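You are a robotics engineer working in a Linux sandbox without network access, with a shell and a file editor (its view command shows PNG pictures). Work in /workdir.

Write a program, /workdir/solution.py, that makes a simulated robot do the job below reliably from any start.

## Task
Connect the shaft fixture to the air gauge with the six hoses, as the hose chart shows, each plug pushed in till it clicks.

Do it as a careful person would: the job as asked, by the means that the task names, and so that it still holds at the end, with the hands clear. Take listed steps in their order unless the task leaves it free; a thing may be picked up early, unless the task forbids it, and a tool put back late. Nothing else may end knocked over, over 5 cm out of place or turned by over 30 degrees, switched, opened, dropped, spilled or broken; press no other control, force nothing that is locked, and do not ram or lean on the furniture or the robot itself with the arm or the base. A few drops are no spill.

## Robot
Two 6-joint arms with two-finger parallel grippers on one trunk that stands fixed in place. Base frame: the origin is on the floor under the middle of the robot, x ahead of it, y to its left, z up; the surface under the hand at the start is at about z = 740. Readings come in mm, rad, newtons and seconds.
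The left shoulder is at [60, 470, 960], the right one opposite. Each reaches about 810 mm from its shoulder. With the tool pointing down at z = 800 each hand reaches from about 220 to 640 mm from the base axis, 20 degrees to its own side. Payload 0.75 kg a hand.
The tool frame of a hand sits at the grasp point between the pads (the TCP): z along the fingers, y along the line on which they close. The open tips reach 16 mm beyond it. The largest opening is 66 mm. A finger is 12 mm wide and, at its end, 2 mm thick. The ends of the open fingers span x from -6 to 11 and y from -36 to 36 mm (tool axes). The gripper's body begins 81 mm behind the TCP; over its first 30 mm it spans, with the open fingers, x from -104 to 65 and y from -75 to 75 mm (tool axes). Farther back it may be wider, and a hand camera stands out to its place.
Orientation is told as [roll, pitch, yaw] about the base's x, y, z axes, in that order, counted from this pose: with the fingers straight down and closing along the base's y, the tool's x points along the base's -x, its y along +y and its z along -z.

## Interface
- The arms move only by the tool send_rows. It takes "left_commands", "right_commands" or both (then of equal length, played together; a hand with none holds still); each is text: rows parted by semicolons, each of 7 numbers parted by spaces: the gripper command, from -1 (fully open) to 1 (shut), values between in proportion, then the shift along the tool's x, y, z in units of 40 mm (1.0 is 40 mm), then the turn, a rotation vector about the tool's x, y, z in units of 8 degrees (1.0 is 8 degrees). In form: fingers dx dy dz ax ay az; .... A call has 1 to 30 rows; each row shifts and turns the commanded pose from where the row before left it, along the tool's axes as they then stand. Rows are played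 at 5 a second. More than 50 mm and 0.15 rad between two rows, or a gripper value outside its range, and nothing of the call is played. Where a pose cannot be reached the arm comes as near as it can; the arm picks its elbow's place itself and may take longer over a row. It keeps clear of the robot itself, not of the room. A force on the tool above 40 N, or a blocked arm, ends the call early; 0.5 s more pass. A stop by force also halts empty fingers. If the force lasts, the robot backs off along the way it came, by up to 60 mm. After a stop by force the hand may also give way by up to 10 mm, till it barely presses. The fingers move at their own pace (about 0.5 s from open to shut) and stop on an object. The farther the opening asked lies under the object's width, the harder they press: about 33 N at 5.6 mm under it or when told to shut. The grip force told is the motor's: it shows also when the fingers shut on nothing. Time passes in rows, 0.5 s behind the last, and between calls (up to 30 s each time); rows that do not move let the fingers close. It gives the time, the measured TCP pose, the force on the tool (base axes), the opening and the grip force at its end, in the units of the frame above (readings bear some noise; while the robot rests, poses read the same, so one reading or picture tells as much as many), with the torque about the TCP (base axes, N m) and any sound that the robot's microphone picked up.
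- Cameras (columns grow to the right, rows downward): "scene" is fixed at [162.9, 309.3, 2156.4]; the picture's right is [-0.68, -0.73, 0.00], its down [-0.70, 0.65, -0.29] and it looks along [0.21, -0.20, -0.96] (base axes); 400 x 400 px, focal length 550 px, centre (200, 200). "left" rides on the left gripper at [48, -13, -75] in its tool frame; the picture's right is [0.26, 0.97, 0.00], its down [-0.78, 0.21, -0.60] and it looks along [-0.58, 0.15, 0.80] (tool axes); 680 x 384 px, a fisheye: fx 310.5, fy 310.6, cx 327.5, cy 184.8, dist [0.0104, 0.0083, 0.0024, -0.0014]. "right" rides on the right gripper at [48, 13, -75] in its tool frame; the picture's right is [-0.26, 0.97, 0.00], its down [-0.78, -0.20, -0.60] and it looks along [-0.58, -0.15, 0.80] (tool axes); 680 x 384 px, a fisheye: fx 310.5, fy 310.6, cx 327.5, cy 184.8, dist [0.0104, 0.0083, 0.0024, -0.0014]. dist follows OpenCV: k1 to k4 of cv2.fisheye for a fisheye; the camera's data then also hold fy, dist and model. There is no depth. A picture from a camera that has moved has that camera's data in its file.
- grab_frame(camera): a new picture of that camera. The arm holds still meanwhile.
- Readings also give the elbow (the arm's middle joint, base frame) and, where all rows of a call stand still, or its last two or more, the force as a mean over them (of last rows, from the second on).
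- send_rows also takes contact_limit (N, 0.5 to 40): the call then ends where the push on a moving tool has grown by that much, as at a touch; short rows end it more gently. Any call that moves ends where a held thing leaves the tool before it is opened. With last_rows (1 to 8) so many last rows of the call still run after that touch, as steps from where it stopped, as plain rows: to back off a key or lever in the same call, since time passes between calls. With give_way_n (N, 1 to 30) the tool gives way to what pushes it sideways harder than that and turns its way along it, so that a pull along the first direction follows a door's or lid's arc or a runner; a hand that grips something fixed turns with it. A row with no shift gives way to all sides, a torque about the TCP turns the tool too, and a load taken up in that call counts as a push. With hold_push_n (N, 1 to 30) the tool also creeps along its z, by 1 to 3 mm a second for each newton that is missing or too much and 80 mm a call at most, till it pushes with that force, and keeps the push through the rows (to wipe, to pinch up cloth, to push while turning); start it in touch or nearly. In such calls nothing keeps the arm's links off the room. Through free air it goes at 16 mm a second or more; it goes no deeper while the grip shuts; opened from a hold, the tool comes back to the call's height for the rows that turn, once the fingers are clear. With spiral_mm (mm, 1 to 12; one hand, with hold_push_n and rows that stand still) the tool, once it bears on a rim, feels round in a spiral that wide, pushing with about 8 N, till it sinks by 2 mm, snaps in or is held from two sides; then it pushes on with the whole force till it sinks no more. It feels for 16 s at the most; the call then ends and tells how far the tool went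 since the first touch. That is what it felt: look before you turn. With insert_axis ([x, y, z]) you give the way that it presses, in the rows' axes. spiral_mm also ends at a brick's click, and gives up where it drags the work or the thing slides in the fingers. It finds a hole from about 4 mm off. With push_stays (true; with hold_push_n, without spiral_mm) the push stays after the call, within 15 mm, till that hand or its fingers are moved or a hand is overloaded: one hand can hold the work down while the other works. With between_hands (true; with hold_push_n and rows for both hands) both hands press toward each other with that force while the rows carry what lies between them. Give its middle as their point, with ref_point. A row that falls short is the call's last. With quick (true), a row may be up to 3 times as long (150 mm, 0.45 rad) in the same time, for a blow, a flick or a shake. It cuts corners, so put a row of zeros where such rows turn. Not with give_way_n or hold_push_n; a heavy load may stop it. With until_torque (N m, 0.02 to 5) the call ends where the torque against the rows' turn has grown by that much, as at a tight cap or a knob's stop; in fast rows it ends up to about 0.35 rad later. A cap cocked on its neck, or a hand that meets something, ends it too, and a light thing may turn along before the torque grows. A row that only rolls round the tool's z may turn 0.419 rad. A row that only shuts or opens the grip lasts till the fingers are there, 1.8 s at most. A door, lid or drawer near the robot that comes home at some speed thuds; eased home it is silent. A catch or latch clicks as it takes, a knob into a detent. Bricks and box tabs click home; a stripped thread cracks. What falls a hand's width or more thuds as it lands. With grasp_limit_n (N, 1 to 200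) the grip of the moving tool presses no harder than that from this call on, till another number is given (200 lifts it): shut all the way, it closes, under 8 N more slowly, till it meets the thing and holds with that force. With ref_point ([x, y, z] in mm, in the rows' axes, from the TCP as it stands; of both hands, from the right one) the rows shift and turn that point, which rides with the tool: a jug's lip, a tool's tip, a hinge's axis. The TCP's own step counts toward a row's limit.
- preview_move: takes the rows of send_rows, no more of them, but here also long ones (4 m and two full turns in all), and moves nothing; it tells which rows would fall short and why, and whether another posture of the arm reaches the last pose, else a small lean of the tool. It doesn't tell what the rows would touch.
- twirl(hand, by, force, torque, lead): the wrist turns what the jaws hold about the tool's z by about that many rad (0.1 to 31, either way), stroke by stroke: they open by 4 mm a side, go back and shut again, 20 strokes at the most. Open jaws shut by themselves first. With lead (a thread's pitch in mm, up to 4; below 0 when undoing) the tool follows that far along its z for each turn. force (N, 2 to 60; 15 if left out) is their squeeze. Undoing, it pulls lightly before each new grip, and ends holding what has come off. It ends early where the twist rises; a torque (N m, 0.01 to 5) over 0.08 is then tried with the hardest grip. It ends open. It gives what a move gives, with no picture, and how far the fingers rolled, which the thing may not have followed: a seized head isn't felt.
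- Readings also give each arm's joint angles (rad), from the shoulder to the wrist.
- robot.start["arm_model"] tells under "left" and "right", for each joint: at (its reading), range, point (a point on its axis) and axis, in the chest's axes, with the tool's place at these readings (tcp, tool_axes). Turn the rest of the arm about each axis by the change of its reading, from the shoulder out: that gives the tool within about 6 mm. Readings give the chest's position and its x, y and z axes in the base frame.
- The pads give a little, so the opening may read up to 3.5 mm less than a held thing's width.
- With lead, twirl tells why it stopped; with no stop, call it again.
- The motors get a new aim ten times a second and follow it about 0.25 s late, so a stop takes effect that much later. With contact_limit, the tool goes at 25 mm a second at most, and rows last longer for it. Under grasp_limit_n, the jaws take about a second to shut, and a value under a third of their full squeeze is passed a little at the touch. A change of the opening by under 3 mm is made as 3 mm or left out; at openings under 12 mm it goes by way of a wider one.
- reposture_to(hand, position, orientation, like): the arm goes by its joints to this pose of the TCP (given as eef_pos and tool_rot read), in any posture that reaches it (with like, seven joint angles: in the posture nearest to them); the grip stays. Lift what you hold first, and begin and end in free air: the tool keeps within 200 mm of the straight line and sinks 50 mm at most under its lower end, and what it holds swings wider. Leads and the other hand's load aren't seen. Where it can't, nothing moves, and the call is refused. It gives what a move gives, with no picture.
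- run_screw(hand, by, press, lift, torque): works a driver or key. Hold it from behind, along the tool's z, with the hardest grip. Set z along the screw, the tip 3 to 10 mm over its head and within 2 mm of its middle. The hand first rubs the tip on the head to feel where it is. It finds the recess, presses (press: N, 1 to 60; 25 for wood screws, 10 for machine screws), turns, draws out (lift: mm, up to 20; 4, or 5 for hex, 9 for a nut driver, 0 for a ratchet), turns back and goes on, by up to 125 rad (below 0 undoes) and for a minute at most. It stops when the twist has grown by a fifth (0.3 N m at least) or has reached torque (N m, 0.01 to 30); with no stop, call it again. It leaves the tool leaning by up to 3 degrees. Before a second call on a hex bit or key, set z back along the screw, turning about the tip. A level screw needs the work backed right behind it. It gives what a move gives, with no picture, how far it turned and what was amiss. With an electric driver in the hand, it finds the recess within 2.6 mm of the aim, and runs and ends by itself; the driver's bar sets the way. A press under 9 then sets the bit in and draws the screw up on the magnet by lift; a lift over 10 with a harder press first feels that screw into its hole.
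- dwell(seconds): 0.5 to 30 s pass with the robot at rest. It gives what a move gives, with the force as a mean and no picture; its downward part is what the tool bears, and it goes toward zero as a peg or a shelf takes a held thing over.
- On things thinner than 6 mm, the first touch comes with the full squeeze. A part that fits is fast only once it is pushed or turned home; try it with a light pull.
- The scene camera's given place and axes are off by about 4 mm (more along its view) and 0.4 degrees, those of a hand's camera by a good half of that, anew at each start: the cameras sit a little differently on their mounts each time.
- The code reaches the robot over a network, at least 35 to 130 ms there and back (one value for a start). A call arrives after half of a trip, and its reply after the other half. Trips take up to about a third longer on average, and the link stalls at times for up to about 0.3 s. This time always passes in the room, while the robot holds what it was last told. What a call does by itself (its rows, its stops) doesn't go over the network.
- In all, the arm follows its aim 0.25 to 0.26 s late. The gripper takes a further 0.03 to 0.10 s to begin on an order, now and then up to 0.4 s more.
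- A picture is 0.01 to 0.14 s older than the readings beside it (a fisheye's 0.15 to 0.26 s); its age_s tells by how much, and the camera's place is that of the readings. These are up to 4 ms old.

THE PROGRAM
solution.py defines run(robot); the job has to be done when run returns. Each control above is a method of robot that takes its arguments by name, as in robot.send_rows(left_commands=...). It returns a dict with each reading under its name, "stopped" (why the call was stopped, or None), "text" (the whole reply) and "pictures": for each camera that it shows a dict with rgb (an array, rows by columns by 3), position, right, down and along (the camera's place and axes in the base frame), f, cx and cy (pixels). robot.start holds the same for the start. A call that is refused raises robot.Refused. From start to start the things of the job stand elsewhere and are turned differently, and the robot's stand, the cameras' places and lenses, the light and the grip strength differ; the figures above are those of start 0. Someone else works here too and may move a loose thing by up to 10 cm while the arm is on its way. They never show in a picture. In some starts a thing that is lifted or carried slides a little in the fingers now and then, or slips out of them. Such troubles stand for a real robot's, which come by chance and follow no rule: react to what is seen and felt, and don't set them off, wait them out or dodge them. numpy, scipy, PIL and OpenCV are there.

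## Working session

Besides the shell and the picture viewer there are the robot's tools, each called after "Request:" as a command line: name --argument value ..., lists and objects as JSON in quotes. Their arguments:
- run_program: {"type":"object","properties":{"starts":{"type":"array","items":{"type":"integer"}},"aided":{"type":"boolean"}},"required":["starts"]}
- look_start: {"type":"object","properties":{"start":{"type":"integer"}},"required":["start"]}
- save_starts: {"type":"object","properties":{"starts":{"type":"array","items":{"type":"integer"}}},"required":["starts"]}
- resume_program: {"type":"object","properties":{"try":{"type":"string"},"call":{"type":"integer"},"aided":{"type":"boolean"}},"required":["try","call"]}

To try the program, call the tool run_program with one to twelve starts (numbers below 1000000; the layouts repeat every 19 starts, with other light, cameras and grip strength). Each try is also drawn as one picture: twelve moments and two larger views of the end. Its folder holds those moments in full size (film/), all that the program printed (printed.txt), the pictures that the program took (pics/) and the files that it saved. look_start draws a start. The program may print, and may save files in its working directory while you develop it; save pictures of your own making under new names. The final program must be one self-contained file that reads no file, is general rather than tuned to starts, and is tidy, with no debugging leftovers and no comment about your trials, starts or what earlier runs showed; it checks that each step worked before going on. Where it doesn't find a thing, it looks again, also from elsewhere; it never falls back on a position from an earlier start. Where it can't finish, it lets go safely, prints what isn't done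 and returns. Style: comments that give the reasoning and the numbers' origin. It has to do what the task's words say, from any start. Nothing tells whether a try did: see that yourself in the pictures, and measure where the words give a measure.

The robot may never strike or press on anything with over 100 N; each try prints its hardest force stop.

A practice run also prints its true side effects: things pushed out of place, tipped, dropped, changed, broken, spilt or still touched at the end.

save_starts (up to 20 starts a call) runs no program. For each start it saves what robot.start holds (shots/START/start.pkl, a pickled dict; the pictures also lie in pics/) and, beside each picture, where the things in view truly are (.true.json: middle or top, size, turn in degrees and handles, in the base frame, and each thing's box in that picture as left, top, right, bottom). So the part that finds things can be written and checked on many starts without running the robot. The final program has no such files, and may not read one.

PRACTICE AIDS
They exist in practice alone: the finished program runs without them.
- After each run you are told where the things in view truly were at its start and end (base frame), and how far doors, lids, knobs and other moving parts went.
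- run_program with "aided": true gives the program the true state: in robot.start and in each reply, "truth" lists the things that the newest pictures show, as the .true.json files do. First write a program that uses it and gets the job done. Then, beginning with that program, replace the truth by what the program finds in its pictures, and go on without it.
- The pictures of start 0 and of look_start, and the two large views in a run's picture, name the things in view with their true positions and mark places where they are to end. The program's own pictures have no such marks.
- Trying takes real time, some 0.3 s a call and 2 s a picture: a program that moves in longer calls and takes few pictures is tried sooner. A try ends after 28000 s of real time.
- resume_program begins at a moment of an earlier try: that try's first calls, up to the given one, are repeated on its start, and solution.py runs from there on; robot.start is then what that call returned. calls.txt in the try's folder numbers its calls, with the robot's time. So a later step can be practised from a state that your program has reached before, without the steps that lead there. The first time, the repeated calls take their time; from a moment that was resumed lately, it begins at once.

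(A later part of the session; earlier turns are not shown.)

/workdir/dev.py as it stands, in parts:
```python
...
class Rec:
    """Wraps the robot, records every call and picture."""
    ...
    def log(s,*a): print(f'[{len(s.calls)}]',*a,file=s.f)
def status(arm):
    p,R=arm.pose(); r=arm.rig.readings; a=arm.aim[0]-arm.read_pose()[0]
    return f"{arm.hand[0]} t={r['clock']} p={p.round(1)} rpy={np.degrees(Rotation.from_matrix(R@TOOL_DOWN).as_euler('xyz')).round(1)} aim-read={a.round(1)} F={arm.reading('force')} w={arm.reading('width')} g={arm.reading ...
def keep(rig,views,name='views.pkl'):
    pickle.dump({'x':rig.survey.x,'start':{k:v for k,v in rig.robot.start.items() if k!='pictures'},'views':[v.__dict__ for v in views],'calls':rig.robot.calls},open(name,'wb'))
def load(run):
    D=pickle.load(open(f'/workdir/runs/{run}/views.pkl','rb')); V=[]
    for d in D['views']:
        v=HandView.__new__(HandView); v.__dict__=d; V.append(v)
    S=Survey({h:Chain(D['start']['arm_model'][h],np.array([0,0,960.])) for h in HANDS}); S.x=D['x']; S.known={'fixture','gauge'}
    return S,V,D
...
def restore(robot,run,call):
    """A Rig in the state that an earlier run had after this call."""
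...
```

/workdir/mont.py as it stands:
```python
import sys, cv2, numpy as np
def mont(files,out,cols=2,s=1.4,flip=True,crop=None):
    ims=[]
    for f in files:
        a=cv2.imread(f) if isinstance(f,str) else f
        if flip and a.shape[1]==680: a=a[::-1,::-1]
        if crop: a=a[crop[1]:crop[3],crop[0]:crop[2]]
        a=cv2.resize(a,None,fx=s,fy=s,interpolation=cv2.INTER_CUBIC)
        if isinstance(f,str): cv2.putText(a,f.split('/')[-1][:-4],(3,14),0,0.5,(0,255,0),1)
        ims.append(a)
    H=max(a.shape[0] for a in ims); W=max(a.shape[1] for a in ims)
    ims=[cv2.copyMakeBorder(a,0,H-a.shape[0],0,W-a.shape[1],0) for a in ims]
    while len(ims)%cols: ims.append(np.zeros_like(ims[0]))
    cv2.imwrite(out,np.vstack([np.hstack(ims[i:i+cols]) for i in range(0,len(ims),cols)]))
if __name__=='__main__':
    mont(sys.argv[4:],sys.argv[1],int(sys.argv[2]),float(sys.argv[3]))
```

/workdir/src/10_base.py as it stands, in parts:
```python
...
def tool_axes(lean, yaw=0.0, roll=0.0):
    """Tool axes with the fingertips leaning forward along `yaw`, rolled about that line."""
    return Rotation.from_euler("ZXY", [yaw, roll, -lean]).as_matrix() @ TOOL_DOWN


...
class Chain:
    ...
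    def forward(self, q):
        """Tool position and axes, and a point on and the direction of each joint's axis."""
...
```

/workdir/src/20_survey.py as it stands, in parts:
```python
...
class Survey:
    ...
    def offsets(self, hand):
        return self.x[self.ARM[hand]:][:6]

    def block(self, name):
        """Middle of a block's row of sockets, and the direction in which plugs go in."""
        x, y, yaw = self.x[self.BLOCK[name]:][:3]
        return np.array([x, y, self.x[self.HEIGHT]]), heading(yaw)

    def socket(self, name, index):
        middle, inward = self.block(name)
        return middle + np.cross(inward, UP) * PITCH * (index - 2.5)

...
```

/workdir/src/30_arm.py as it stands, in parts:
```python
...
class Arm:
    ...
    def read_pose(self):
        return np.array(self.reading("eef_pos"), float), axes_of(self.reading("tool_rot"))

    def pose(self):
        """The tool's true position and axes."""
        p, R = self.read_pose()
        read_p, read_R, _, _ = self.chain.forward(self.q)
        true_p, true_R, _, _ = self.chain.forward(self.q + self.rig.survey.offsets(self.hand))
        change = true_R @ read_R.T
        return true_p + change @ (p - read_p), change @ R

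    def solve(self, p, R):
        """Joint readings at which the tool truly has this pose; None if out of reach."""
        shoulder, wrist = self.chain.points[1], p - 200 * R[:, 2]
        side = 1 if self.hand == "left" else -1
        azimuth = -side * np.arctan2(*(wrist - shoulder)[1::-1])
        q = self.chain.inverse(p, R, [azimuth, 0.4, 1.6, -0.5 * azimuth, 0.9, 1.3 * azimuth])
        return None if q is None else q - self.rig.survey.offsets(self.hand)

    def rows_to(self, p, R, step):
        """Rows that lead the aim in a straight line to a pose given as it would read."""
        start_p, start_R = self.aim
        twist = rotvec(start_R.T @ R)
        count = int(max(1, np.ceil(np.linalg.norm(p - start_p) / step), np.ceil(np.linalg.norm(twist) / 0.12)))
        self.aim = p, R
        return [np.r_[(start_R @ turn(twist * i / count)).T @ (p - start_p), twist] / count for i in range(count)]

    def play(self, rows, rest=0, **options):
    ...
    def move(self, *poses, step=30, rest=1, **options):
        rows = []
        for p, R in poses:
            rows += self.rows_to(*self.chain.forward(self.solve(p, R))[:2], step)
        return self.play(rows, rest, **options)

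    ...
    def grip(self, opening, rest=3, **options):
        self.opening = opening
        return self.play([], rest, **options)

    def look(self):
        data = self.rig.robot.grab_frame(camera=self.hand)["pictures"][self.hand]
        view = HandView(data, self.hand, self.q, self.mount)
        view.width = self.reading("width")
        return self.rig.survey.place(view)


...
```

```bash
cd /workdir; cat runs/007_start0/out.txt | cut -c1-260
```

```text
[1] [([355.0, 143.0, 754.0], None, None, None, [[372.0, 50.0, 747.0], [489.0, 113.0, 785.0], [318.0, 218.0, 745.0], [286.0, 159.0, 743.0]]), ([512.0, 113.0, 785.0], 120.0, 91, [777.0, 793.0], None)]
[2] 6 0 0 0 0 l t=43.0 p=[508.8 116.1 796.7] rpy=[ -0.1 -25.1  -0. ] aim-read=[15.6 13.1  4. ] F=[-8.2, 2.2, 0.3] w=14.6 g=33.3   [ 1.8 -0.2 -0.2] [-7.58, 1.76, -0.3] [0.06, 0.16, -0.05] None
[3] [([357.0, 143.0, 754.0], None, None, None, [[372.0, 50.0, 747.0], [490.0, 113.0, 785.0], [320.0, 218.0, 746.0], [287.0, 160.0, 743.0]]), ([514.0, 113.0, 785.0], 91.0, 90, [778.0, 792.0], None)]
[4] 10 0 0 0 0 l t=44.4 p=[511.7 116.2 797.4] rpy=[ -0.2 -25.2   0.1] aim-read=[23.6 21.7  6.3] F=[-12.2, 3.2, 0.0] w=14.6 g=32.8   [ 4.7 -0.1  0.6] [-13.02, 3.77, -0.47] [-0.08, 0.14, -0.06] None
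[5] [([360.0, 145.0, 755.0], None, None, None, [[373.0, 50.0, 747.0], [493.0, 113.0, 786.0], [325.0, 220.0, 746.0], [291.0, 163.0, 743.0]]), ([516.0, 113.0, 786.0], 61.0, 88, [778.0, 794.0], None)]
[6] 14 0 0 0 0 l t=45.8 p=[513.4 116.  797.9] rpy=[ -0.3 -25.1   0.1] aim-read=[33.7 30.9  8.8] F=[-18.0, 3.5, 0.3] w=14.6 g=33.3   [ 6.4 -0.3  1.1] [-19.05, 4.03, 0.92] [-0.19, 0.17, -0.16] None
[7] [([370.0, 147.0, 756.0], None, None, None, [[383.0, 40.0, 747.0], [495.0, 114.0, 787.0], [343.0, 225.0, 749.0], [307.0, 199.0, 743.0]]), ([518.0, 113.0, 786.0], 55.0, 88, [778.0, 794.0], None)]
[8] 14 0 -3 0 0 l t=47.1 p=[514.6 115.6 796.9] rpy=[ -0.2 -25.2   0.1] aim-read=[34.2 31.4  6.8] F=[-22.1, 5.4, 2.9] w=14.6 g=33.5   [ 7.7 -0.7  0.1] [-20.84, 5.65, 3.18] [-0.19, 0.02, -0.15] None
[9] 14 0 3 0 0 l t=48.2 p=[514.8 116.  797.3] rpy=[ -0.  -25.2  -0.2] aim-read=[35.4 31.2 12.5] F=[-19.0, 4.3, -1.6] w=14.6 g=33.4   [ 7.8 -0.3  0.5] [-19.23, 3.9, -2.02] [-0.11, 0.03, -0.15] None
[10] 14 5 0 0 0 l t=49.4 p=[515.  115.9 797. ] rpy=[ -0.2 -25.2  -0.2] aim-read=[34.9 36.1  9.8] F=[-12.2, -4.2, 2.3] w=14.6 g=33.0   [ 8.  -0.4  0.2] [-12.8, -4.04, 1.27] [0.08, 0.19, 0.02] None
[11] 14 -5 0 0 0 l t=50.8 p=[516.3 115.4 796.4] rpy=[  0.2 -24.8   0.2] aim-read=[34.5 27.  10.4] F=[-24.2, 7.1, 3.5] w=14.3 g=33.6   [ 9.4 -0.9 -0.5] [-24.88, 7.59, 2.13] [-0.07, -0.02, -0.05] None
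[12] 14 0 0 3 0 l t=52.0 p=[516.9 115.7 797.5] rpy=[  0.1 -22.4  -0.4] aim-read=[35.3 32.1  9.2] F=[-20.6, 5.7, 1.2] w=14.3 g=33.9   [ 9.9 -0.6  0.7] [-20.97, 4.87, 0.72] [-0.07, -0.1, -0.09] None
[13] 14 0 0 -3 0 l t=53.1 p=[519.1 115.6 793.9] rpy=[  0.1 -27.6   0. ] aim-read=[32.9 31.5 12.9] F=[-10.4, -6.6, 3.3] w=14.3 g=33.1   [12.1 -0.7 -2.9] [-10.98, -6.75, 3.12] [0.07, 0.33, -0.02] None
[14] 14 0 0 0 3 l t=54.3 p=[519.6 114.7 797.1] rpy=[  0.1 -25.5   2.3] aim-read=[34.9 33.   9.7] F=[-17.0, 2.5, -2.6] w=14.3 g=32.4   [12.6 -1.6  0.2] [-17.21, 2.85, -2.27] [-0.07, -0.04, -0.27] None
[15] 14 0 0 0 -3 l t=55.5 p=[522.5 116.3 793.9] rpy=[  0.5 -25.   -2.8] aim-read=[32.5 31.2 13. ] F=[-9.1, -6.6, 1.9] w=12.6 g=32.9   [15.5  0.  -3. ] [-8.99, -6.69, 1.59] [0.1, 0.06, 0.18] None
[16] 14 0 0 0 0 l t=56.6 p=[522.7 116.  794.4] rpy=[  0.  -24.9  -0.6] aim-read=[35.3 32.  12.5] F=[-19.4, 3.6, -1.8] w=12.6 g=32.7   [15.7 -0.3 -2.5] [-19.26, 3.4, -1.65] [0.0, 0.14, -0.34] None
[17] [([373.0, 146.0, 754.0], None, None, None, [[383.0, 40.0, 747.0], [499.0, 114.0, 785.0], [348.0, 224.0, 747.0], [310.0, 200.0, 747.0]]), ([522.0, 113.0, 785.0], 90.0, 91, [775.0, 795.0], None)]
[18] 18 0 0 0 0 l t=58.1 p=[522.8 115.9 794.4] rpy=[ -0.1 -24.8  -0.4] aim-read=[44.1 41.5 15.6] F=[-23.2, 1.7, -1.7] w=12.6 g=33.0   [15.8 -0.4 -2.5] [-22.51, 2.68, -2.32] [-0.13, 0.08, -0.26] None
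[19] [([373.0, 146.0, 754.0], None, None, None, [[383.0, 40.0, 747.0], [499.0, 113.0, 785.0], [348.0, 224.0, 747.0], [310.0, 200.0, 747.0]]), ([522.0, 113.0, 785.0], 90.0, 90, [775.0, 795.0], None)]
[20] 20 0 0 0 0 l t=59.3 p=[523.  115.8 794.3] rpy=[ -0.1 -24.8  -0.4] aim-read=[48.3 46.3 17.3] F=[-22.7, 0.9, -1.7] w=12.6 g=33.1   [16.  -0.5 -2.6] [-22.24, 0.6, -2.24] [0.03, 0.3, -0.12] None
[21] [([373.0, 146.0, 754.0], None, None, None, [[383.0, 40.0, 747.0], [499.0, 113.0, 785.0], [348.0, 224.0, 747.0], [310.0, 200.0, 747.0]]), ([522.0, 113.0, 785.0], 90.0, 90, [775.0, 795.0], None)]
[22] 22 0 0 0 0 l t=60.6 p=[523.1 115.8 794.3] rpy=[ -0.1 -24.8  -0.4] aim-read=[52.6 51.2 18.9] F=[-24.5, 1.1, -2.2] w=12.6 g=33.1   [16.1 -0.5 -2.6] [-23.63, 0.95, -2.41] [-0.19, 0.28, -0.24] None
[23] [([373.0, 146.0, 754.0], None, None, None, [[383.0, 40.0, 747.0], [499.0, 113.0, 785.0], [348.0, 224.0, 747.0], [310.0, 200.0, 747.0]]), ([522.0, 113.0, 785.0], 89.0, 90, [775.0, 795.0], None)]
[24] 23 0 0 0 0 l t=61.8 p=[523.1 115.8 794.3] rpy=[  0.  -24.8  -0.6] aim-read=[54.8 53.6 19.7] F=[-27.1, 1.8, -2.0] w=12.6 g=33.1   [16.1 -0.5 -2.6] [-26.76, 2.5, -2.13] [-0.22, 0.19, -0.12] None
[25] [([373.0, 146.0, 755.0], None, None, None, [[383.0, 40.0, 747.0], [499.0, 114.0, 785.0], [348.0, 224.0, 747.0], [310.0, 200.0, 747.0]]), ([522.0, 113.0, 785.0], 89.0, 90, [775.0, 795.0], None)]
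[26] 23 0 0 0 0 l t=63.1 p=[523.1 115.8 794.4] rpy=[  0.  -24.8  -0.6] aim-read=[54.9 53.6 19.6] F=[-26.2, 2.7, -2.1] w=12.6 g=33.1   [16.1 -0.5 -2.5] [-26.48, 2.54, -2.51] [-0.24, 0.18, -0.13] None
[27] [([373.0, 146.0, 755.0], None, None, None, [[383.0, 40.0, 747.0], [499.0, 114.0, 785.0], [348.0, 224.0, 747.0], [310.0, 200.0, 747.0]]), ([522.0, 113.0, 785.0], 89.0, 90, [775.0, 795.0], None)]
[28] 23 0 0 0 0 l t=64.3 p=[523.1 115.7 794.4] rpy=[  0.  -24.8  -0.6] aim-read=[54.9 53.7 19.6] F=[-26.1, 2.0, -2.3] w=12.6 g=33.1   [16.1 -0.6 -2.5] [-26.6, 2.45, -2.35] [-0.27, 0.21, -0.1] None
[29] [([373.0, 146.0, 755.0], None, None, None, [[383.0, 40.0, 747.0], [499.0, 114.0, 785.0], [348.0, 224.0, 747.0], [310.0, 200.0, 747.0]]), ([522.0, 113.0, 785.0], 89.0, 90, [775.0, 795.0], None)]
[30] 23 0 0 0 0 l t=65.5 p=[523.1 115.7 794.4] rpy=[  0.  -24.8  -0.4] aim-read=[54.9 53.7 19.6] F=[-26.6, 2.4, -3.1] w=12.6 g=32.5   [16.1 -0.6 -2.5] [-26.21, 2.53, -2.41] [-0.27, 0.18, -0.08] None
[31] [([373.0, 146.0, 755.0], None, None, None, [[383.0, 40.0, 747.0], [499.0, 114.0, 785.0], [348.0, 224.0, 747.0], [310.0, 200.0, 747.0]]), ([522.0, 113.0, 785.0], 89.0, 90, [775.0, 795.0], None)]
[32] l t=68.0 p=[522.6 116.3 795.1] rpy=[ -0.  -24.7   0.1] aim-read=[0.5 0.1 1.7] F=[-2.7, 4.0, -1.5] w=12.6 g=32.9  
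[33] [([373.0, 146.0, 755.0], None, None, None, [[383.0, 40.0, 747.0], [499.0, 113.0, 785.0], [348.0, 224.0, 747.0], [311.0, 200.0, 747.0]]), ([522.0, 113.0, 785.0], 89.0, 90, [775.0, 795.0], None)]
[34] l t=70.0 p=[522.  117.  794.8] rpy=[  0.1 -24.6   0.1] aim-read=[ 1.1 -0.6  2. ] F=[-3.1, 3.7, 0.9] w=23.8 g=0.2  
[35] [([373.0, 146.0, 755.0], None, None, None, [[383.0, 40.0, 747.0], [499.0, 113.0, 785.0], [349.0, 224.0, 747.0], [311.0, 200.0, 747.0]]), ([522.0, 113.0, 785.0], 89.0, 90, [775.0, 795.0], None)]
```

```bash
cd /workdir; cat > solution.py <<'E'
import sys; sys.path.insert(0,'/workdir')
from dev import *
D=np.radians
K=np.array([70,265,227,57,180,20.])
def run(robot):
    robot=Rec(robot); rig=restore(robot,'005_start0',40); L=rig.arms['left']; S=rig.survey; log=robot.log; V=[]
    def tr():
        V.append(L.look()); t=robot.calls[-1][2]['truth']; t=t['things'] if isinstance(t,dict) else t
        log('   ',[(x['centre'],x.get('tilt'),x.get('foot_top_z')) for x in t if x['name'].startswith('red') and (x['centre'][0]>480)])
    try:
        s=S.socket('fixture',0); inw=S.block('fixture')[1]; lean=D(25); R2=tool_axes(lean,np.arctan2(inw[1],inw[0]))
        p0=L.pose()[0]+[0,0.5,0.3]; tr()
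        X0=np.array([-5,5,-6,-3,-5,-3])/1000
        def push(F,side):
            d=(L.pose()[0]-p0)@inw
            q=L.solve(p0+inw*d,R2); p,R,pts,ax=L.chain.forward(q+S.offsets('left')); rows=[]
            for fy,fz in side:
                tau=np.cross(ax,s-pts)@(inw*F+[0,fy,fz])/1000
                rows+=L.rows_to(*L.chain.forward(q+tau/K+X0)[:2],25)
            r=L.play(rows,1); log(F,status(L)[:130],(L.pose()[0]-p0).round(1),r.get('left_mean force'),r['left_wrist_torque'],r.get('heard'))
            return r.get('heard') or r['stopped']
        t=np.arange(1,13)
        side=np.c_[2*np.sin(t*np.pi/6),3*np.sin(t*np.pi/2)]
        for F in (4,6,8,8,10,10,12,12,14,14,16,16,18,18,20,20,22):
            if push(F,side): break
            tr()
        L.move((p0+inw*((L.pose()[0]-p0)@inw),R2),step=10); log(status(L)); tr()
        L.grip(24,4); log(status(L)); tr()
    finally: keep(rig,V)
E
```

```text
(no output)
```

Request:
resume_program --try "005_start0" --call 40 --aided true

```text
start 0: the program ran to its end; ended at 95 s after 34 calls; force stops 0; side effects: none; picture: runs/008_start0/film.png
truly, at the start (base frame, mm): red air hose middle [270.0, 98.0, 743.0]; red hose plug middle [402.0, 96.0, 747.0], turned 176.0 degrees; red hose plug middle [389.0, 42.0, 747.0], turned 162.0 degrees; blue air hose middle [292.0, -97.0, 747.0]; blue hose plug middle [425.0, -127.0, 747.0], turned -23.0 degrees; blue hose plug middle [393.0, -174.0, 747.0], turned 98.0 degrees; yellow air hose middle [427.0, 235.0, 743.0]; yellow hose plug middle [551.0, 281.0, 747.0], turned -171.0 degrees; yellow hose plug middle [559.0, 225.0, 747.0], turned -172.0 degrees; green air hose middle [428.0, -361.0, 743.0]; green hose plug middle [557.0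, -391.0, 747.0], turned 159.0 degrees; green hose plug middle [533.0, -442.0, 747.0], turned 145.0 degrees; black air hose middle [338.0, -85.0, 744.0]; black hose plug middle [446.0, -9.0, 747.0], turned 123.0 degrees; black hose plug middle [469.0, -61.0, 747.0], turned 134.0 degrees; white air hose middle [331.0, -269.0, 743.0]
truly, at the end (base frame, mm): red air hose middle [374.0, 145.0, 755.0]; red hose plug middle [524.0, 113.0, 786.0], turned 87.0 degrees; red hose plug middle [398.0, 21.0, 747.0], turned -154.0 degrees; blue air hose middle [292.0, -97.0, 747.0]; blue hose plug middle [425.0, -127.0, 747.0], turned -23.0 degrees; blue hose plug middle [393.0, -174.0, 747.0], turned 98.0 degrees; yellow air hose middle [427.0, 235.0, 743.0]; yellow hose plug middle [551.0, 281.0, 747.0], turned -171.0 degrees; yellow hose plug middle [559.0, 225.0, 747.0], turned -172.0 degrees; green air hose middle [428.0, -361.0, 743.0]; green hose plug middle [557.0, -391.0, 747.0], turned 159.0 degrees; green hose plug middle [533.0, -442.0, 747.0], turned 145.0 degrees; black air hose middle [338.0, -85.0, 744.0]; black hose plug middle [446.0, -9.0, 747.0], turned 123.0 degrees; black hose plug middle [469.0, -61.0, 747.0], turned 134.0 degrees; white air hose middle [331.0, -269.0, 743.0]
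```

```bash
cd /workdir; cat runs/008_start0/out.txt | cut -c1-220
```

```text
[1]     [([512.0, 113.0, 785.0], 91, [777.0, 793.0])]
[2] 4 l t=44.6 p=[509.1 116.2 796.8] rpy=[ -0.1 -25.    0.1] aim-read=[10.7  8.9  2.4] F=[-6.9, 2.7, 1.4] w=14.6 g=33.0   [ 2.1 -0.1 -0.1] None [-0.01, 0.11, -0.1] None
[3]     [([514.0, 113.0, 785.0], 90, [778.0, 792.0])]
[4] 6 l t=47.8 p=[510.  116.  797.2] rpy=[ -0.2 -24.8   0.1] aim-read=[16.5 13.4  3.5] F=[-10.5, 3.5, 0.8] w=14.6 g=33.1   [ 3.1 -0.3  0.3] None [0.11, 0.2, -0.03] None
[5]     [([515.0, 113.0, 785.0], 89, [778.0, 793.0])]
[6] 8 l t=51.0 p=[513.2 116.1 797.4] rpy=[ -0.5 -25.    0.4] aim-read=[18.8 17.6  4.8] F=[-8.6, -0.2, -0.8] w=14.6 g=33.1   [ 6.3 -0.2  0.6] None [0.01, 0.29, -0.06] None
[7]     [([518.0, 113.0, 785.0], 89, [778.0, 793.0])]
[8] 8 l t=54.3 p=[513.9 115.7 796.8] rpy=[ -0.  -24.9   0.1] aim-read=[21.4 18.1  5.4] F=[-13.8, 4.2, 1.9] w=14.6 g=33.3   [ 6.9 -0.6 -0.1] None [-0.13, 0.06, 0.04] None
[9]     [([518.0, 113.0, 785.0], 90, [778.0, 793.0])]
[10] 10 l t=57.5 p=[514.3 115.6 796.6] rpy=[ -0.  -24.8   0.1] aim-read=[26.1 22.7  7.1] F=[-13.7, 1.6, 1.8] w=14.6 g=33.0   [ 7.3 -0.7 -0.3] None [0.18, 0.16, 0.04] None
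[11]     [([519.0, 113.0, 785.0], 90, [778.0, 792.0])]
[12] 10 l t=60.8 p=[514.4 115.4 795.9] rpy=[  0.1 -24.7   0.2] aim-read=[26.5 22.9  7.8] F=[-13.1, 1.1, 1.4] w=14.6 g=32.8   [ 7.5 -0.9 -1. ] None [0.1, 0.05, 0.07] None
[13]     [([519.0, 113.0, 785.0], 91, [777.0, 792.0])]
[14] 12 l t=64.0 p=[515.3 115.3 795.7] rpy=[  0.1 -24.7  -0.2] aim-read=[30.2 27.5  9.5] F=[-17.9, 3.0, 2.5] w=14.6 g=32.7   [ 8.3 -1.  -1.1] None [0.1, 0.01, 0.03] None
[15]     [([519.0, 113.0, 784.0], 91, [776.0, 792.0])]
[16] 12 l t=67.2 p=[515.5 115.3 795.5] rpy=[ -0.2 -24.8   0.1] aim-read=[30.8 27.5  9.7] F=[-10.9, -2.0, 1.5] w=14.6 g=33.0   [ 8.5 -1.  -1.3] None [-0.09, 0.15, 0.05] None
[17]     [([519.0, 113.0, 784.0], 92, [776.0, 792.0])]
[18] 14 l t=70.5 p=[515.8 115.4 795.5] rpy=[  0.1 -24.8  -0. ] aim-read=[35.2 31.9 11.3] F=[-18.8, 2.6, 1.4] w=14.6 g=33.2   [ 8.9 -0.9 -1.4] None [0.05, 0.2, 0.03] None
[19]     [([519.0, 113.0, 784.0], 92, [776.0, 793.0])]
[20] 14 l t=73.7 p=[515.7 115.5 795.6] rpy=[  0.1 -24.8  -0. ] aim-read=[35.6 31.8 11.2] F=[-15.7, -0.7, 1.2] w=14.6 g=32.8   [ 8.7 -0.8 -1.3] None [0.11, 0.25, -0.01] None
[21]     [([520.0, 113.0, 784.0], 92, [776.0, 793.0])]
[22] 16 l t=77.0 p=[516.2 115.3 795.6] rpy=[  0.1 -24.8  -0.2] aim-read=[39.4 36.6 12.7] F=[-21.2, 3.5, 0.4] w=14.6 g=33.5   [ 9.2 -1.  -1.2] None [-0.03, 0.04, -0.02] None
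[23]     [([520.0, 113.0, 784.0], 92, [776.0, 793.0])]
[24] 16 l t=80.2 p=[516.8 115.4 795.8] rpy=[  0.1 -24.8  -0.2] aim-read=[39.4 36.5 12.5] F=[-21.8, 2.4, 1.6] w=14.3 g=33.2   [ 9.8 -0.9 -1. ] None [-0.05, -0.01, -0.03] None
[25]     [([520.0, 113.0, 784.0], 91, [776.0, 793.0])]
[26] 18 l t=83.5 p=[518.1 115.8 795.7] rpy=[ -0.1 -24.9  -0.2] aim-read=[42.8 40.8 14.2] F=[-21.2, 0.8, 1.2] w=14.3 g=32.9   [11.2 -0.5 -1.1] None [0.01, 0.32, -0.03] None
[27]     [([521.0, 113.0, 785.0], 91, [776.0, 793.0])]
[28] 18 l t=86.7 p=[519.7 115.6 796.2] rpy=[ -0.  -25.1  -0.3] aim-read=[42.6 41.2 13.7] F=[-24.8, 4.7, 1.9] w=14.3 g=32.7   [12.8 -0.7 -0.6] None [-0.07, -0.03, -0.16] None
[29]     [([521.0, 113.0, 785.0], 90, [777.0, 793.0])]
[30] 20 l t=90.0 p=[524.1 115.4 798.2] rpy=[ -0.3 -25.3  -0. ] aim-read=[44.1 46.3 13.4] F=[-19.8, 0.6, 1.9] w=12.9 g=32.8  {'heard': 'sna [17.2 -0.9  1.3] None [0.02, 0.24, -0.02] snap
[31] l t=92.2 p=[524.  115.9 798.7] rpy=[ -0.1 -25.    0.2] aim-read=[ 0.1  0.5 -1.8] F=[-6.3, 6.1, 2.7] w=12.6 g=33.1  
[32]     [([524.0, 113.0, 786.0], 88, [775.0, 796.0])]
[33] l t=94.7 p=[523.7 116.2 798.6] rpy=[ -0.  -24.9   0.3] aim-read=[ 0.4  0.2 -1.7] F=[-1.4, 0.5, -1.0] w=23.8 g=0.2  
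[34]     [([524.0, 113.0, 786.0], 88, [775.0, 796.0])]
```

```bash
cd /workdir; python - <<'E'
import re
s=open('dev.py').read()
s=s.replace("def load(run):","def load(run):")
open('dev.py','w').write(s)
E
cat runs/008_start0/calls.txt | tail -8
cat > solution.py <<'E'
import sys; sys.path.insert(0,'/workdir')
from dev import *
D=np.radians
K=np.array([70,265,227,57,180,20.])
def run(robot):
    robot=Rec(robot); rig=restore(robot,'005_start0',40); L=rig.arms['left']; S=rig.survey; log=robot.log; V=[]
    L.aim=(L.read_pose()[0]+[0.1,0.5,-1.8],L.read_pose()[1])
    try:
        s=S.socket('fixture',0); inw=S.block('fixture')[1]; lean=D(25); R2=tool_axes(lean,np.arctan2(inw[1],inw[0]))
        p0=L.pose()[0]
        X0=np.array([-5,5,-6,-3,-5,-3])/1000*0
        def push(F,side):
            d=(L.pose()[0]-p0)@inw
            q=L.solve(p0+inw*d,R2); p,R,pts,ax=L.chain.forward(q+S.offsets('left')); rows=[]
            for fy,fz in side:
                tau=np.cross(ax,s-pts)@(inw*F+[0,fy,fz])/1000
                rows+=L.rows_to(*L.chain.forward(q+tau/K+X0)[:2],10)
            r=L.play(rows,4); log(F,side,(tau/K*1000).round(0),status(L)[:150],(L.pose()[0]-p0).round(1),r.get('left_mean force'),r['left_wrist_torque'],r.get('heard'))
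            return r.get('heard') or r['stopped']
        for F,sy in ((10,0),(20,0),(24,-4),(26,-5),(28,-6),(30,-7),(32,-8),(34,-9),(36,-10),(38,-12)):
            if push(F,[(sy,0)]): break
            if (L.pose()[0]-p0)@inw>5: break
        L.move((p0+inw*((L.pose()[0]-p0)@inw),R2),step=10); log(status(L)); V.append(L.look())
        L.grip(24,4); log(status(L))
    finally: keep(rig,V)
E
```

```text
67 83.5 s grab_frame
68 86.7 s send_rows
69 86.8 s grab_frame
70 90.0 s send_rows
71 92.2 s send_rows
72 92.2 s grab_frame
73 94.7 s send_rows
74 94.7 s grab_frame
```

Request:
resume_program --try "008_start0" --call 71

```text
start 0: the program ran to its end; ended at 114 s after 13 calls; force stops 0; side effects: none; picture: runs/009_start0/film.png
truly, at the start (base frame, mm): red air hose middle [270.0, 98.0, 743.0]; red hose plug middle [402.0, 96.0, 747.0], turned 176.0 degrees; red hose plug middle [389.0, 42.0, 747.0], turned 162.0 degrees; blue air hose middle [292.0, -97.0, 747.0]; blue hose plug middle [425.0, -127.0, 747.0], turned -23.0 degrees; blue hose plug middle [393.0, -174.0, 747.0], turned 98.0 degrees; yellow air hose middle [427.0, 235.0, 743.0]; yellow hose plug middle [551.0, 281.0, 747.0], turned -171.0 degrees; yellow hose plug middle [559.0, 225.0, 747.0], turned -172.0 degrees; green air hose middle [428.0, -361.0, 743.0]; green hose plug middle [557.0, -391.0, 747.0], turned 159.0 degrees; green hose plug middle [533.0, -442.0, 747.0], turned 145.0 degrees; black air hose middle [338.0, -85.0, 744.0]; black hose plug middle [446.0, -9.0, 747.0], turned 123.0 degrees; black hose plug middle [469.0, -61.0, 747.0], turned 134.0 degrees; white air hose middle [331.0, -269.0, 743.0]
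truly, at the end (base frame, mm): red air hose middle [374.0, 145.0, 755.0]; red hose plug middle [524.0, 113.0, 786.0], turned 88.0 degrees; red hose plug middle [398.0, 21.0, 747.0], turned -156.0 degrees; blue air hose middle [292.0, -97.0, 747.0]; blue hose plug middle [425.0, -127.0, 747.0], turned -23.0 degrees; blue hose plug middle [393.0, -174.0, 747.0], turned 98.0 degrees; yellow air hose middle [427.0, 235.0, 743.0]; yellow hose plug middle [551.0, 281.0, 747.0], turned -171.0 degrees; yellow hose plug middle [559.0, 225.0, 747.0], turned -172.0 degrees; green air hose middle [428.0, -361.0, 743.0]; green hose plug middle [557.0, -391.0, 747.0], turned 159.0 degrees; green hose plug middle [533.0, -442.0, 747.0], turned 145.0 degrees; black air hose middle [338.0, -85.0, 744.0]; black hose plug middle [446.0, -9.0, 747.0], turned 123.0 degrees; black hose plug middle [469.0, -61.0, 747.0], turned 134.0 degrees; white air hose middle [331.0, -269.0, 743.0]
```

```bash
cd /workdir; cat runs/009_start0/out.txt | cut -c1-260
```

```text
[1] 10 [(0, 0)] [-51.  -5. -11. -20.  -6.  -1.] l t=94.4 p=[524.3 115.4 798.4] rpy=[  0.  -24.7  -0. ] aim-read=[23.  22.   7.8] F=[-16.2, 5.4, -0.2] w=12.6 g=33.0   [ 0.3 -0.4 -0.2] [-15.72, 4.26, -0.08] [-0.03, -0.08, -0.16] None
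[2] 20 [(0, 0)] [-101.  -10.  -22.  -41.  -12.   -1.] l t=96.6 p=[524.3 114.8 798.3] rpy=[  0.  -24.7  -0. ] aim-read=[45.4 45.8 15.7] F=[-20.8, -0.7, -0.3] w=12.6 g=32.7   [ 0.3 -1.  -0.3] [-20.62, 0.12, -1.21] [0.04, 0.28, -0.01] None
[3] 24 [(-4, 0)] [-94. -13. -30. -44. -18.  -3.] l t=98.1 p=[524.4 114.7 798.3] rpy=[  0.1 -24.6   0.1] aim-read=[46.5 39.5 21.2] F=[-22.3, 0.8, -2.9] w=12.6 g=33.2   [ 0.4 -1.1 -0.3] [-25.99, 4.14, -2.46] [0.14, 0.31, -0.05] None
[4] 26 [(-5, 0)] [-97. -15. -34. -47. -20.  -4.] l t=99.7 p=[524.4 114.7 798.2] rpy=[  0.2 -24.6  -0.2] aim-read=[49.1 40.3 23.4] F=[-26.1, 5.5, -1.6] w=12.6 g=32.9   [ 0.4 -1.1 -0.4] [-25.94, 5.18, -0.7] [-0.02, 0.31, 0.18] None
[5] 28 [(-6, 0)] [-100.  -16.  -37.  -49.  -22.   -5.] l t=101.3 p=[524.4 114.6 798.2] rpy=[  0.2 -24.6  -0.2] aim-read=[51.6 41.2 25.6] F=[-27.6, 4.2, -2.9] w=12.6 g=33.1   [ 0.4 -1.2 -0.4] [-26.99, 4.93, -2.41] [0.07, 0.31, 0.04] None
[6] 30 [(-7, 0)] [-103.  -18.  -40.  -52.  -25.   -5.] l t=102.8 p=[524.5 114.5 798.2] rpy=[  0.2 -24.6  -0.2] aim-read=[53.9 42.2 27.8] F=[-30.9, 6.1, -3.7] w=12.6 g=32.6   [ 0.5 -1.3 -0.4] [-29.49, 6.05, -2.79] [0.14, 0.32, 0.11] None
[7] 32 [(-8, 0)] [-107.  -19.  -43.  -55.  -27.   -6.] l t=104.4 p=[524.5 114.4 798.1] rpy=[  0.2 -24.7  -0.2] aim-read=[56.4 43.1 30.2] F=[-28.4, 3.6, -4.4] w=12.6 g=32.7   [ 0.5 -1.5 -0.5] [-29.05, 4.67, -3.8] [0.1, 0.53, 0.11] None
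[8] 34 [(-9, 0)] [-110.  -20.  -46.  -58.  -29.   -6.] l t=106.0 p=[524.5 114.4 798.1] rpy=[  0.2 -24.7  -0.2] aim-read=[58.9 44.  32.4] F=[-34.3, 9.5, -2.0] w=12.6 g=33.4   [ 0.5 -1.5 -0.5] [-33.21, 8.98, -3.3] [0.0, 0.39, 0.17] None
[9] 36 [(-10, 0)] [-113.  -22.  -50.  -61.  -31.   -7.] l t=107.5 p=[524.6 114.6 798. ] rpy=[  0.3 -24.6  -0.4] aim-read=[61.2 44.7 34.7] F=[-34.0, 6.8, -3.5] w=12.6 g=32.9   [ 0.6 -1.3 -0.6] [-32.96, 7.58, -4.19] [0.16, 0.48, 0.22] None
[10] 38 [(-12, 0)] [-109.  -24.  -54.  -62.  -34.   -8.] l t=109.1 p=[524.6 114.6 798. ] rpy=[  0.3 -24.7  -0.4] aim-read=[61.9 41.5 37.6] F=[-33.5, 8.1, -4.8] w=12.6 g=32.8   [ 0.6 -1.3 -0.6] [-33.46, 8.57, -4.65] [0.12, 0.5, 0.17] None
[11] l t=111.7 p=[524.4 115.6 798.5] rpy=[  0.2 -24.7   0.2] aim-read=[0.3 0.2 0. ] F=[-4.3, 6.2, 4.1] w=12.6 g=32.9  
[13] l t=114.1 p=[524.2 115.8 798.3] rpy=[  0.2 -24.7   0.2] aim-read=[0.5 0.  0.2] F=[-1.7, 0.5, -0.2] w=23.8 g=0.2  
```

```bash
cd /workdir; python -c "
from mont import mont
import glob
f=[glob.glob('shots/%d/pics/*left.png'%i)[0] for i in range(19)]
mont(f,'v/a.png',4,0.72)"
```

```text
(no output)
```

View /workdir/v/a.png

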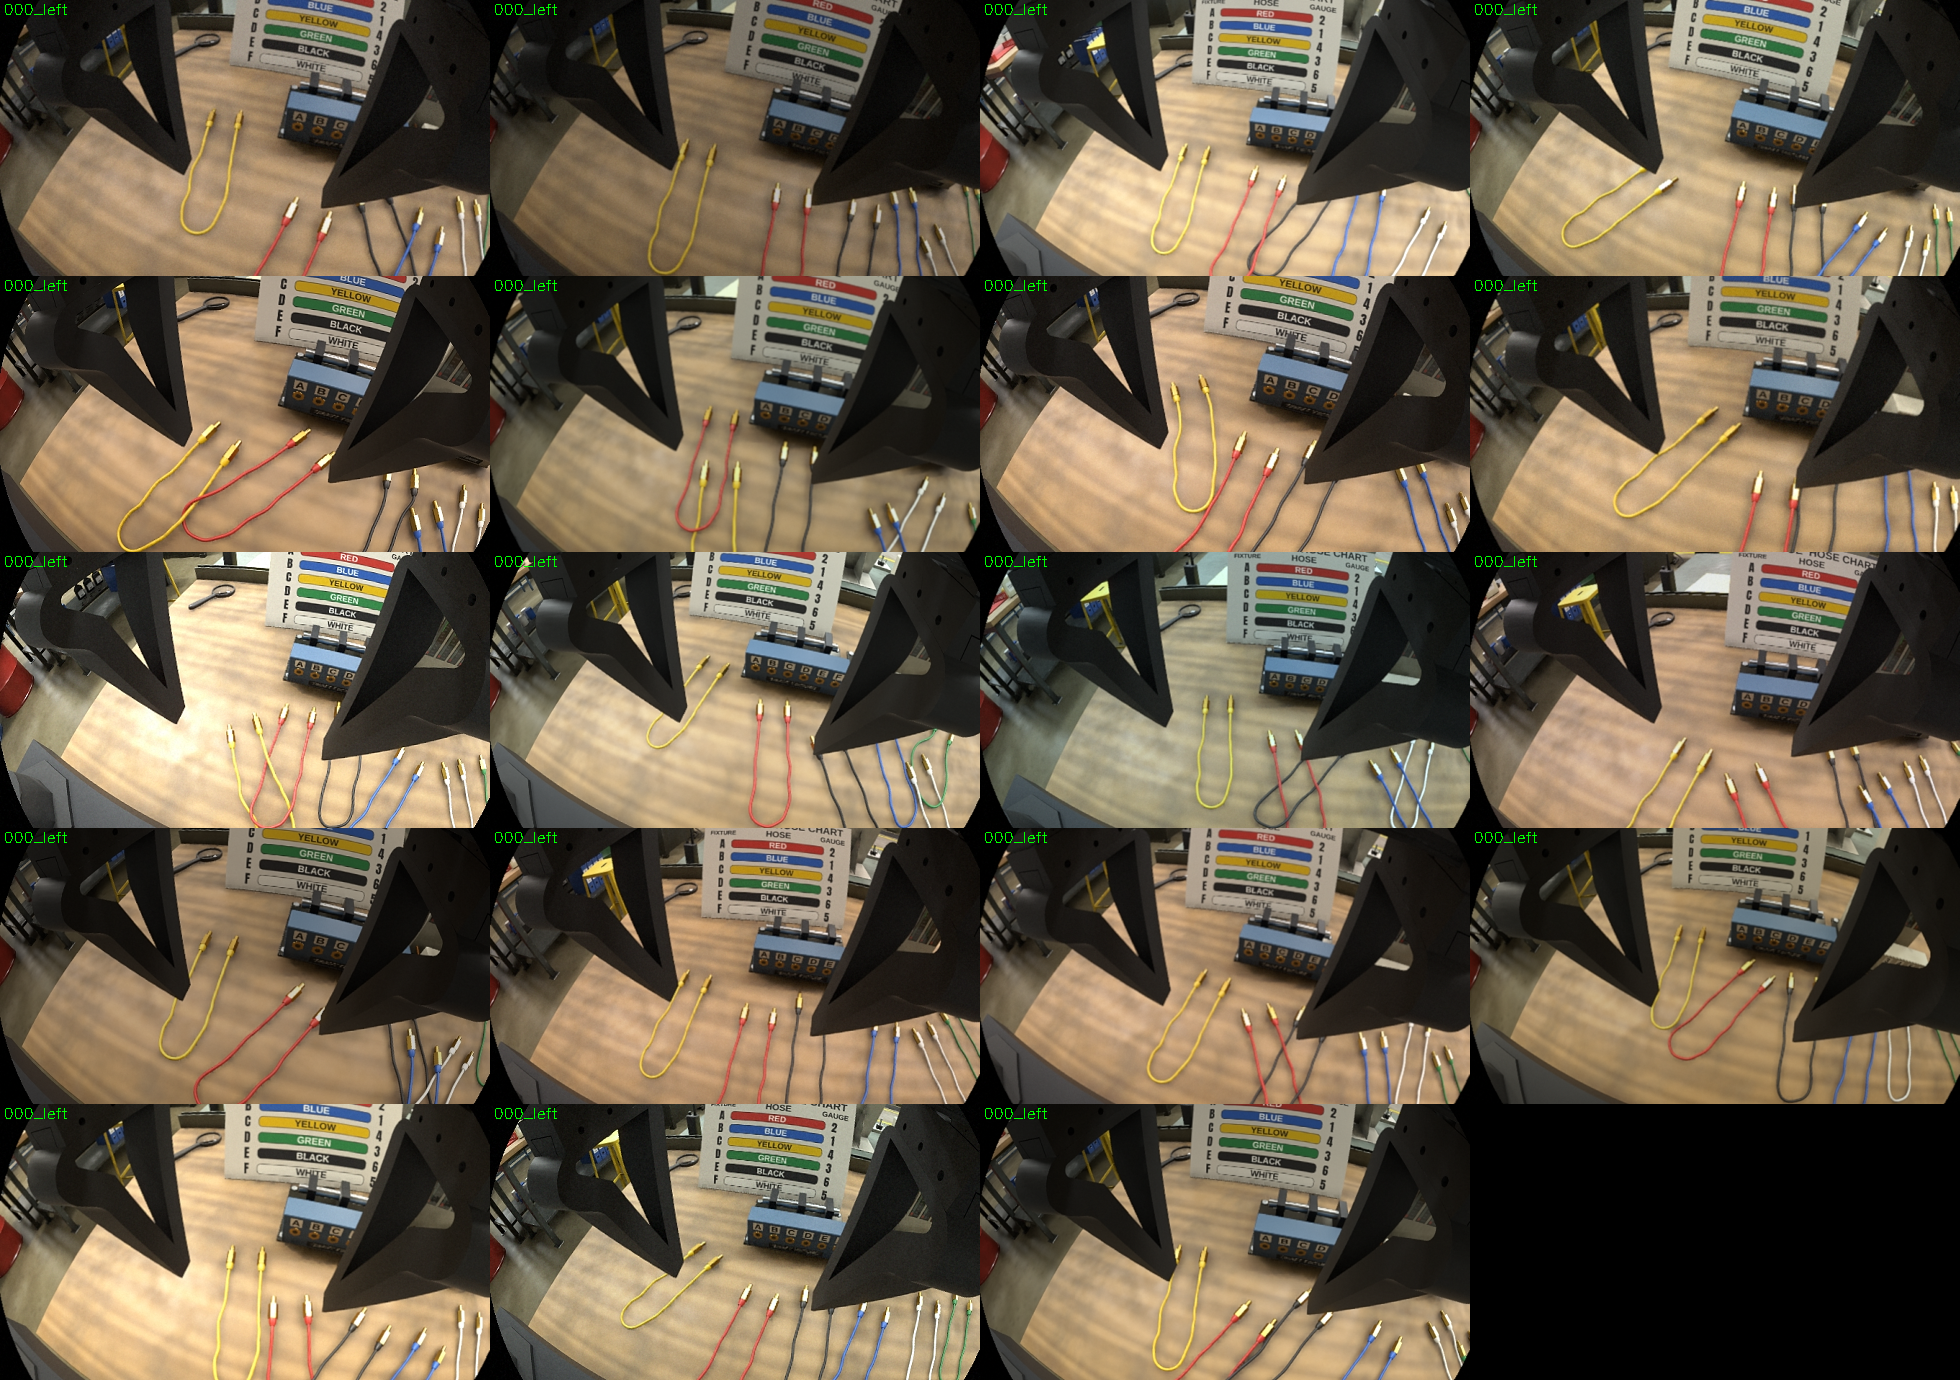

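```bash
cd /workdir; python - <<'E'
import pickle
D=pickle.load(open('runs/003_start0/log.pkl','rb')); print(D.keys()); 
for k in D:
    if k!='start' and k!='pics': print(k,len(D[k]),str(D[k][0])[:1500])
print(D['pics'][5].keys())
E
sed -n 1,60p runs/003_start0/solution.py; cat lib0.py | head -70
```

```text
dict_keys(['log', 'pics', 'start'])
log 87 {'cmd': ('right', array([ 280., -400., 1000.]), array([[-1.,  0.,  0.],
       [ 0.,  1.,  0.],
       [ 0.,  0., -1.]])), 'stopped': None, 'text': "clock: 2.8\nleft_eef_pos: [326.8, 136.8, 984.1]\nleft_tool_rot: [0.017, 0.012, -0.004]\nleft_force: [0.8, -0.4, 1.0]\nleft_mean force: [1.31, -1.17, 0.36]\nleft_wrist_torque: [0.01, 0.12, 0.0]\nleft_width: 66.1\nleft_gripper_force: 0.1\nleft_joint angles: [0.897, 0.262, 0.0, 1.478, -0.002, 1.422, 0.894]\nleft_elbow: [144.0, 364.0, 1234.0]\nright_eef_pos: [282.5, -397.7, 1000.3]\nright_tool_rot: [0.01, 0.002, 0.0]\nright_force: [4.7, 2.7, 2.6]\nright_mean force: [4.12, 2.26, 1.88]\nright_wrist_torque: [-0.02, 0.09, -0.1]\nright_width: 66.1\nright_gripper_force: 0.0\nright_joint angles: [0.305, -0.394, 0.0, 2.166, 0.012, 1.368, 0.302]\nright_elbow: [3.0, -487.9, 1260.1]\nright joints allow a turn about the tool's z of: [2.618, -3.316]\nchest position: [-0.1, 0.1, 960.2]\nchest axes: [[1.0, 0.0, 0.0], [0.0, 1.0, 0.0], [0.0, 0.0, 1.0]]", 'clock': 2.8, 'left_eef_pos': [326.8, 136.8, 984.1], 'left_tool_rot': [0.017, 0.012, -0.004], 'left_force': [0.8, -0.4, 1.0], 'left_mean force': [1.31, -1.17, 0.36], 'left_wrist_torque': [0.01, 0.12, 0.0], 'left_width': 66.1, 'left_gripper_force': 0.1, 'left_joint angles': [0.897, 0.262, 0.0, 1.478, -0.002, 1.422, 0.894], 'left_elbow': [144.0, 364.0, 1234.0], 'right_eef_pos': [282.5, -397.7, 1000.3], 'right_tool_rot': [0.01, 0.002, 0.0], 'right_force':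 [4.7, 2.7, 2.6], 'right_mean force': [4.12, 2.26
dict_keys(['cam', 'position', 'right', 'down', 'along', 'f', 'cx', 'cy', 'fy', 'dist', 'model', 'age_s', 'rgb', 'truth', 'read', 'cmd'])
import sys; sys.path.insert(0,'/workdir')
from lib0 import *
def run(robot):
    b=Bot(robot); rng=np.random.default_rng(0)
    K={h:Kin(robot.start['arm_model'][h],np.array([0,0,960.])) for h in ('left','right')}
    b.move('right',[280,-400,1000],tool(0))
    for h,sg in (('left',1),('right',-1)):
        q=np.array(robot.start[h+'_joint angles'])[J]; n=0
        while n<36:
            p=np.array([rng.uniform(300,480),sg*rng.uniform(-30,300),rng.choice([rng.uniform(790,840),rng.uniform(790,950)])])
            R=tool(rng.uniform(10,35),rng.uniform(-25,25),rng.uniform(-10,10))
            if p[0]>440 and h=='right' and p[1]>-80: continue
            q1,e=ik(K[h],p,R,q)
            if e>0.1 or q1[2]<0.6 or q1[4]<0.35: continue
            b.move(h,p,R,g=-1,hold=3); b.look(h); n+=1
        for g in (-0.5,0,0.3,0.55,0.8,1):
            b.move(h,[330,sg*330,800],tool(0),g=g,hold=5); b.look(h)
        b.move(h,[280,sg*400,1000],tool(0),g=-1)
    b.look('scene')
    b.save()
import numpy as np, cv2, json, pickle
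from scipy.spatial.transform import Rotation as Rot
from scipy.optimize import least_squares
def camR(c): 
    R=np.array([c['right'],c['down'],c['along']],float).T
    u,_,v=np.linalg.svd(R); return u@v
def proj(c,P,R=None,p=None):
    R=camR(c) if R is None else R; p=np.array(c['position']) if p is None else p
    q=(np.asarray(P,float)-p)@R
    if 'dist' in c:
        r=np.hypot(q[...,0],q[...,1])+1e-12; t=np.arctan2(r,q[...,2]); k=c['dist']
        d=t*(1+k[0]*t**2+k[1]*t**4+k[2]*t**6+k[3]*t**8)/r
        return np.stack([c['cx']+c['f']*d*q[...,0],c['cy']+c['fy']*d*q[...,1]],-1)
    return np.stack([c['cx']+c['f']*q[...,0]/q[...,2],c['cy']+c['f']*q[...,1]/q[...,2]],-1)
def ray(c,uv):
    uv=np.asarray(uv,float); x=(uv[...,0]-c['cx'])/c['f']; y=(uv[...,1]-c['cy'])/c.get('fy',c['f'])
    if 'dist' in c:
        d=np.hypot(x,y)+1e-12; t=d.copy(); k=c['dist']
        for _ in range(8): t=d/(1+k[0]*t**2+k[1]*t**4+k[2]*t**6+k[3]*t**8)
        return np.stack([np.sin(t)*x/d,np.sin(t)*y/d,np.cos(t)],-1)
    v=np.stack([x,y,np.ones_like(x)],-1); return v/np.linalg.norm(v,axis=-1,keepdims=True)
R0=np.diag([-1.,1,-1])
def rot_of(rpy): return Rot.from_euler('xyz',rpy).as_matrix()@R0
def rpy_of(R): return Rot.from_matrix(R@R0).as_euler('xyz')
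def rv(R): return Rot.from_matrix(R).as_rotvec()
def ex(v): return Rot.from_rotvec(v).as_matrix()
J=[0,1,3,4,5,6]
class Kin:
    def __init__(s,m,chest):
        s.at=np.array(m['at'])[J]; s.pt=np.array(m['point'])[J]+chest; s.ax=np.array(m['axis'])[J]; s.ax/=np.linalg.norm(s.ax,axis=1)[:,None]
        s.p=np.array(m['tcp'])+chest; u,_,v=np.linalg.svd(np.array(m['tool_axes']).T); s.R=u@v; s.lim=np.array(m['range'])[J]
    def fk(s,q):
        R=np.eye(3); t=np.zeros(3); A=[];P=[]
        for i in range(6):
            A.append(R@s.ax[i]); P.append(R@s.pt[i]+t)
            E=ex(s.ax[i]*(q[i]-s.at[i])); t=t+R@(s.pt[i]-E@s.pt[i]); R=R@E
        p=R@s.p+t; A=np.array(A);P=np.array(P)
        return p,R@s.R,np.vstack([np.cross(A,p-P).T,A.T])
def ik(k,p,R,q):
    q=np.array(q,float)
    for i in range(60):
        pp,RR,Jm=k.fk(q); e=np.r_[p-pp,200*rv(R@RR.T)]
        if np.abs(e).max()<0.01: break
        Jm=Jm.copy(); Jm[3:]*=200
        d=np.linalg.solve(Jm.T@Jm+25*np.eye(6),Jm.T@e); q=np.clip(q+d*min(1,0.3/np.abs(d).max()),k.lim[:,0],k.lim[:,1])
    return q,np.abs(e).max()
import time
class Bot:
    def __init__(s,robot):
        s.r=robot; s.last=robot.start; s.log=[]; s.pics=[]
        st=robot.start
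        s.st={h:[np.array(st[h+'_eef_pos']),rot_of(st[h+'_tool_rot'])] for h in ('left','right')}
        s.g={'left':-1,'right':-1}
    def move(s,h,p,R=None,g=None,hold=2,step=30,v=True,**kw):
        p0,Ra=s.st[h]; p=np.array(p,float); R=Ra if R is None else R
        g=s.g[h] if g is None else g; s.g[h]=g
        w=rv(Ra.T@R)
        n=int(max(1,np.ceil(np.linalg.norm(p-p0)/step),np.ceil(np.linalg.norm(w)/0.12)))
        rows=[]
        for i in range(n):
            Ri=Ra@ex(w*i/n)
            d=Ri.T@(p-p0)/n/40
            rows.append(' '.join(f'{x:.5f}' for x in [g,*d,*(np.degrees(w)/n/8)]))
        rows+= [f'{g} 0 0 0 0 0 0']*hold
        r=s.r.send_rows(**{h+'_commands':';'.join(rows)},**kw)
        s.st[h]=[p,R]; s.last=r
        if v: print('MOVE',h,p.round(1),np.degrees(rpy_of(R)).round(1),'t',r['clock'],'err',np.round(np.array(r[h+'_eef_pos'])-p,1),np.round(np.degrees(rv(rot_of(r[h+'_tool_rot'])@R.T)),2),'F',r[h+'_force'],'w',r[h+'_width'],r['stopped'],r.get('sound',''))
        s.log.append({'cmd':(h,p,R),**{k:v for k,v in r.items() if k not in('pictures','truth')}})
        return r
    def look(s,h):
```

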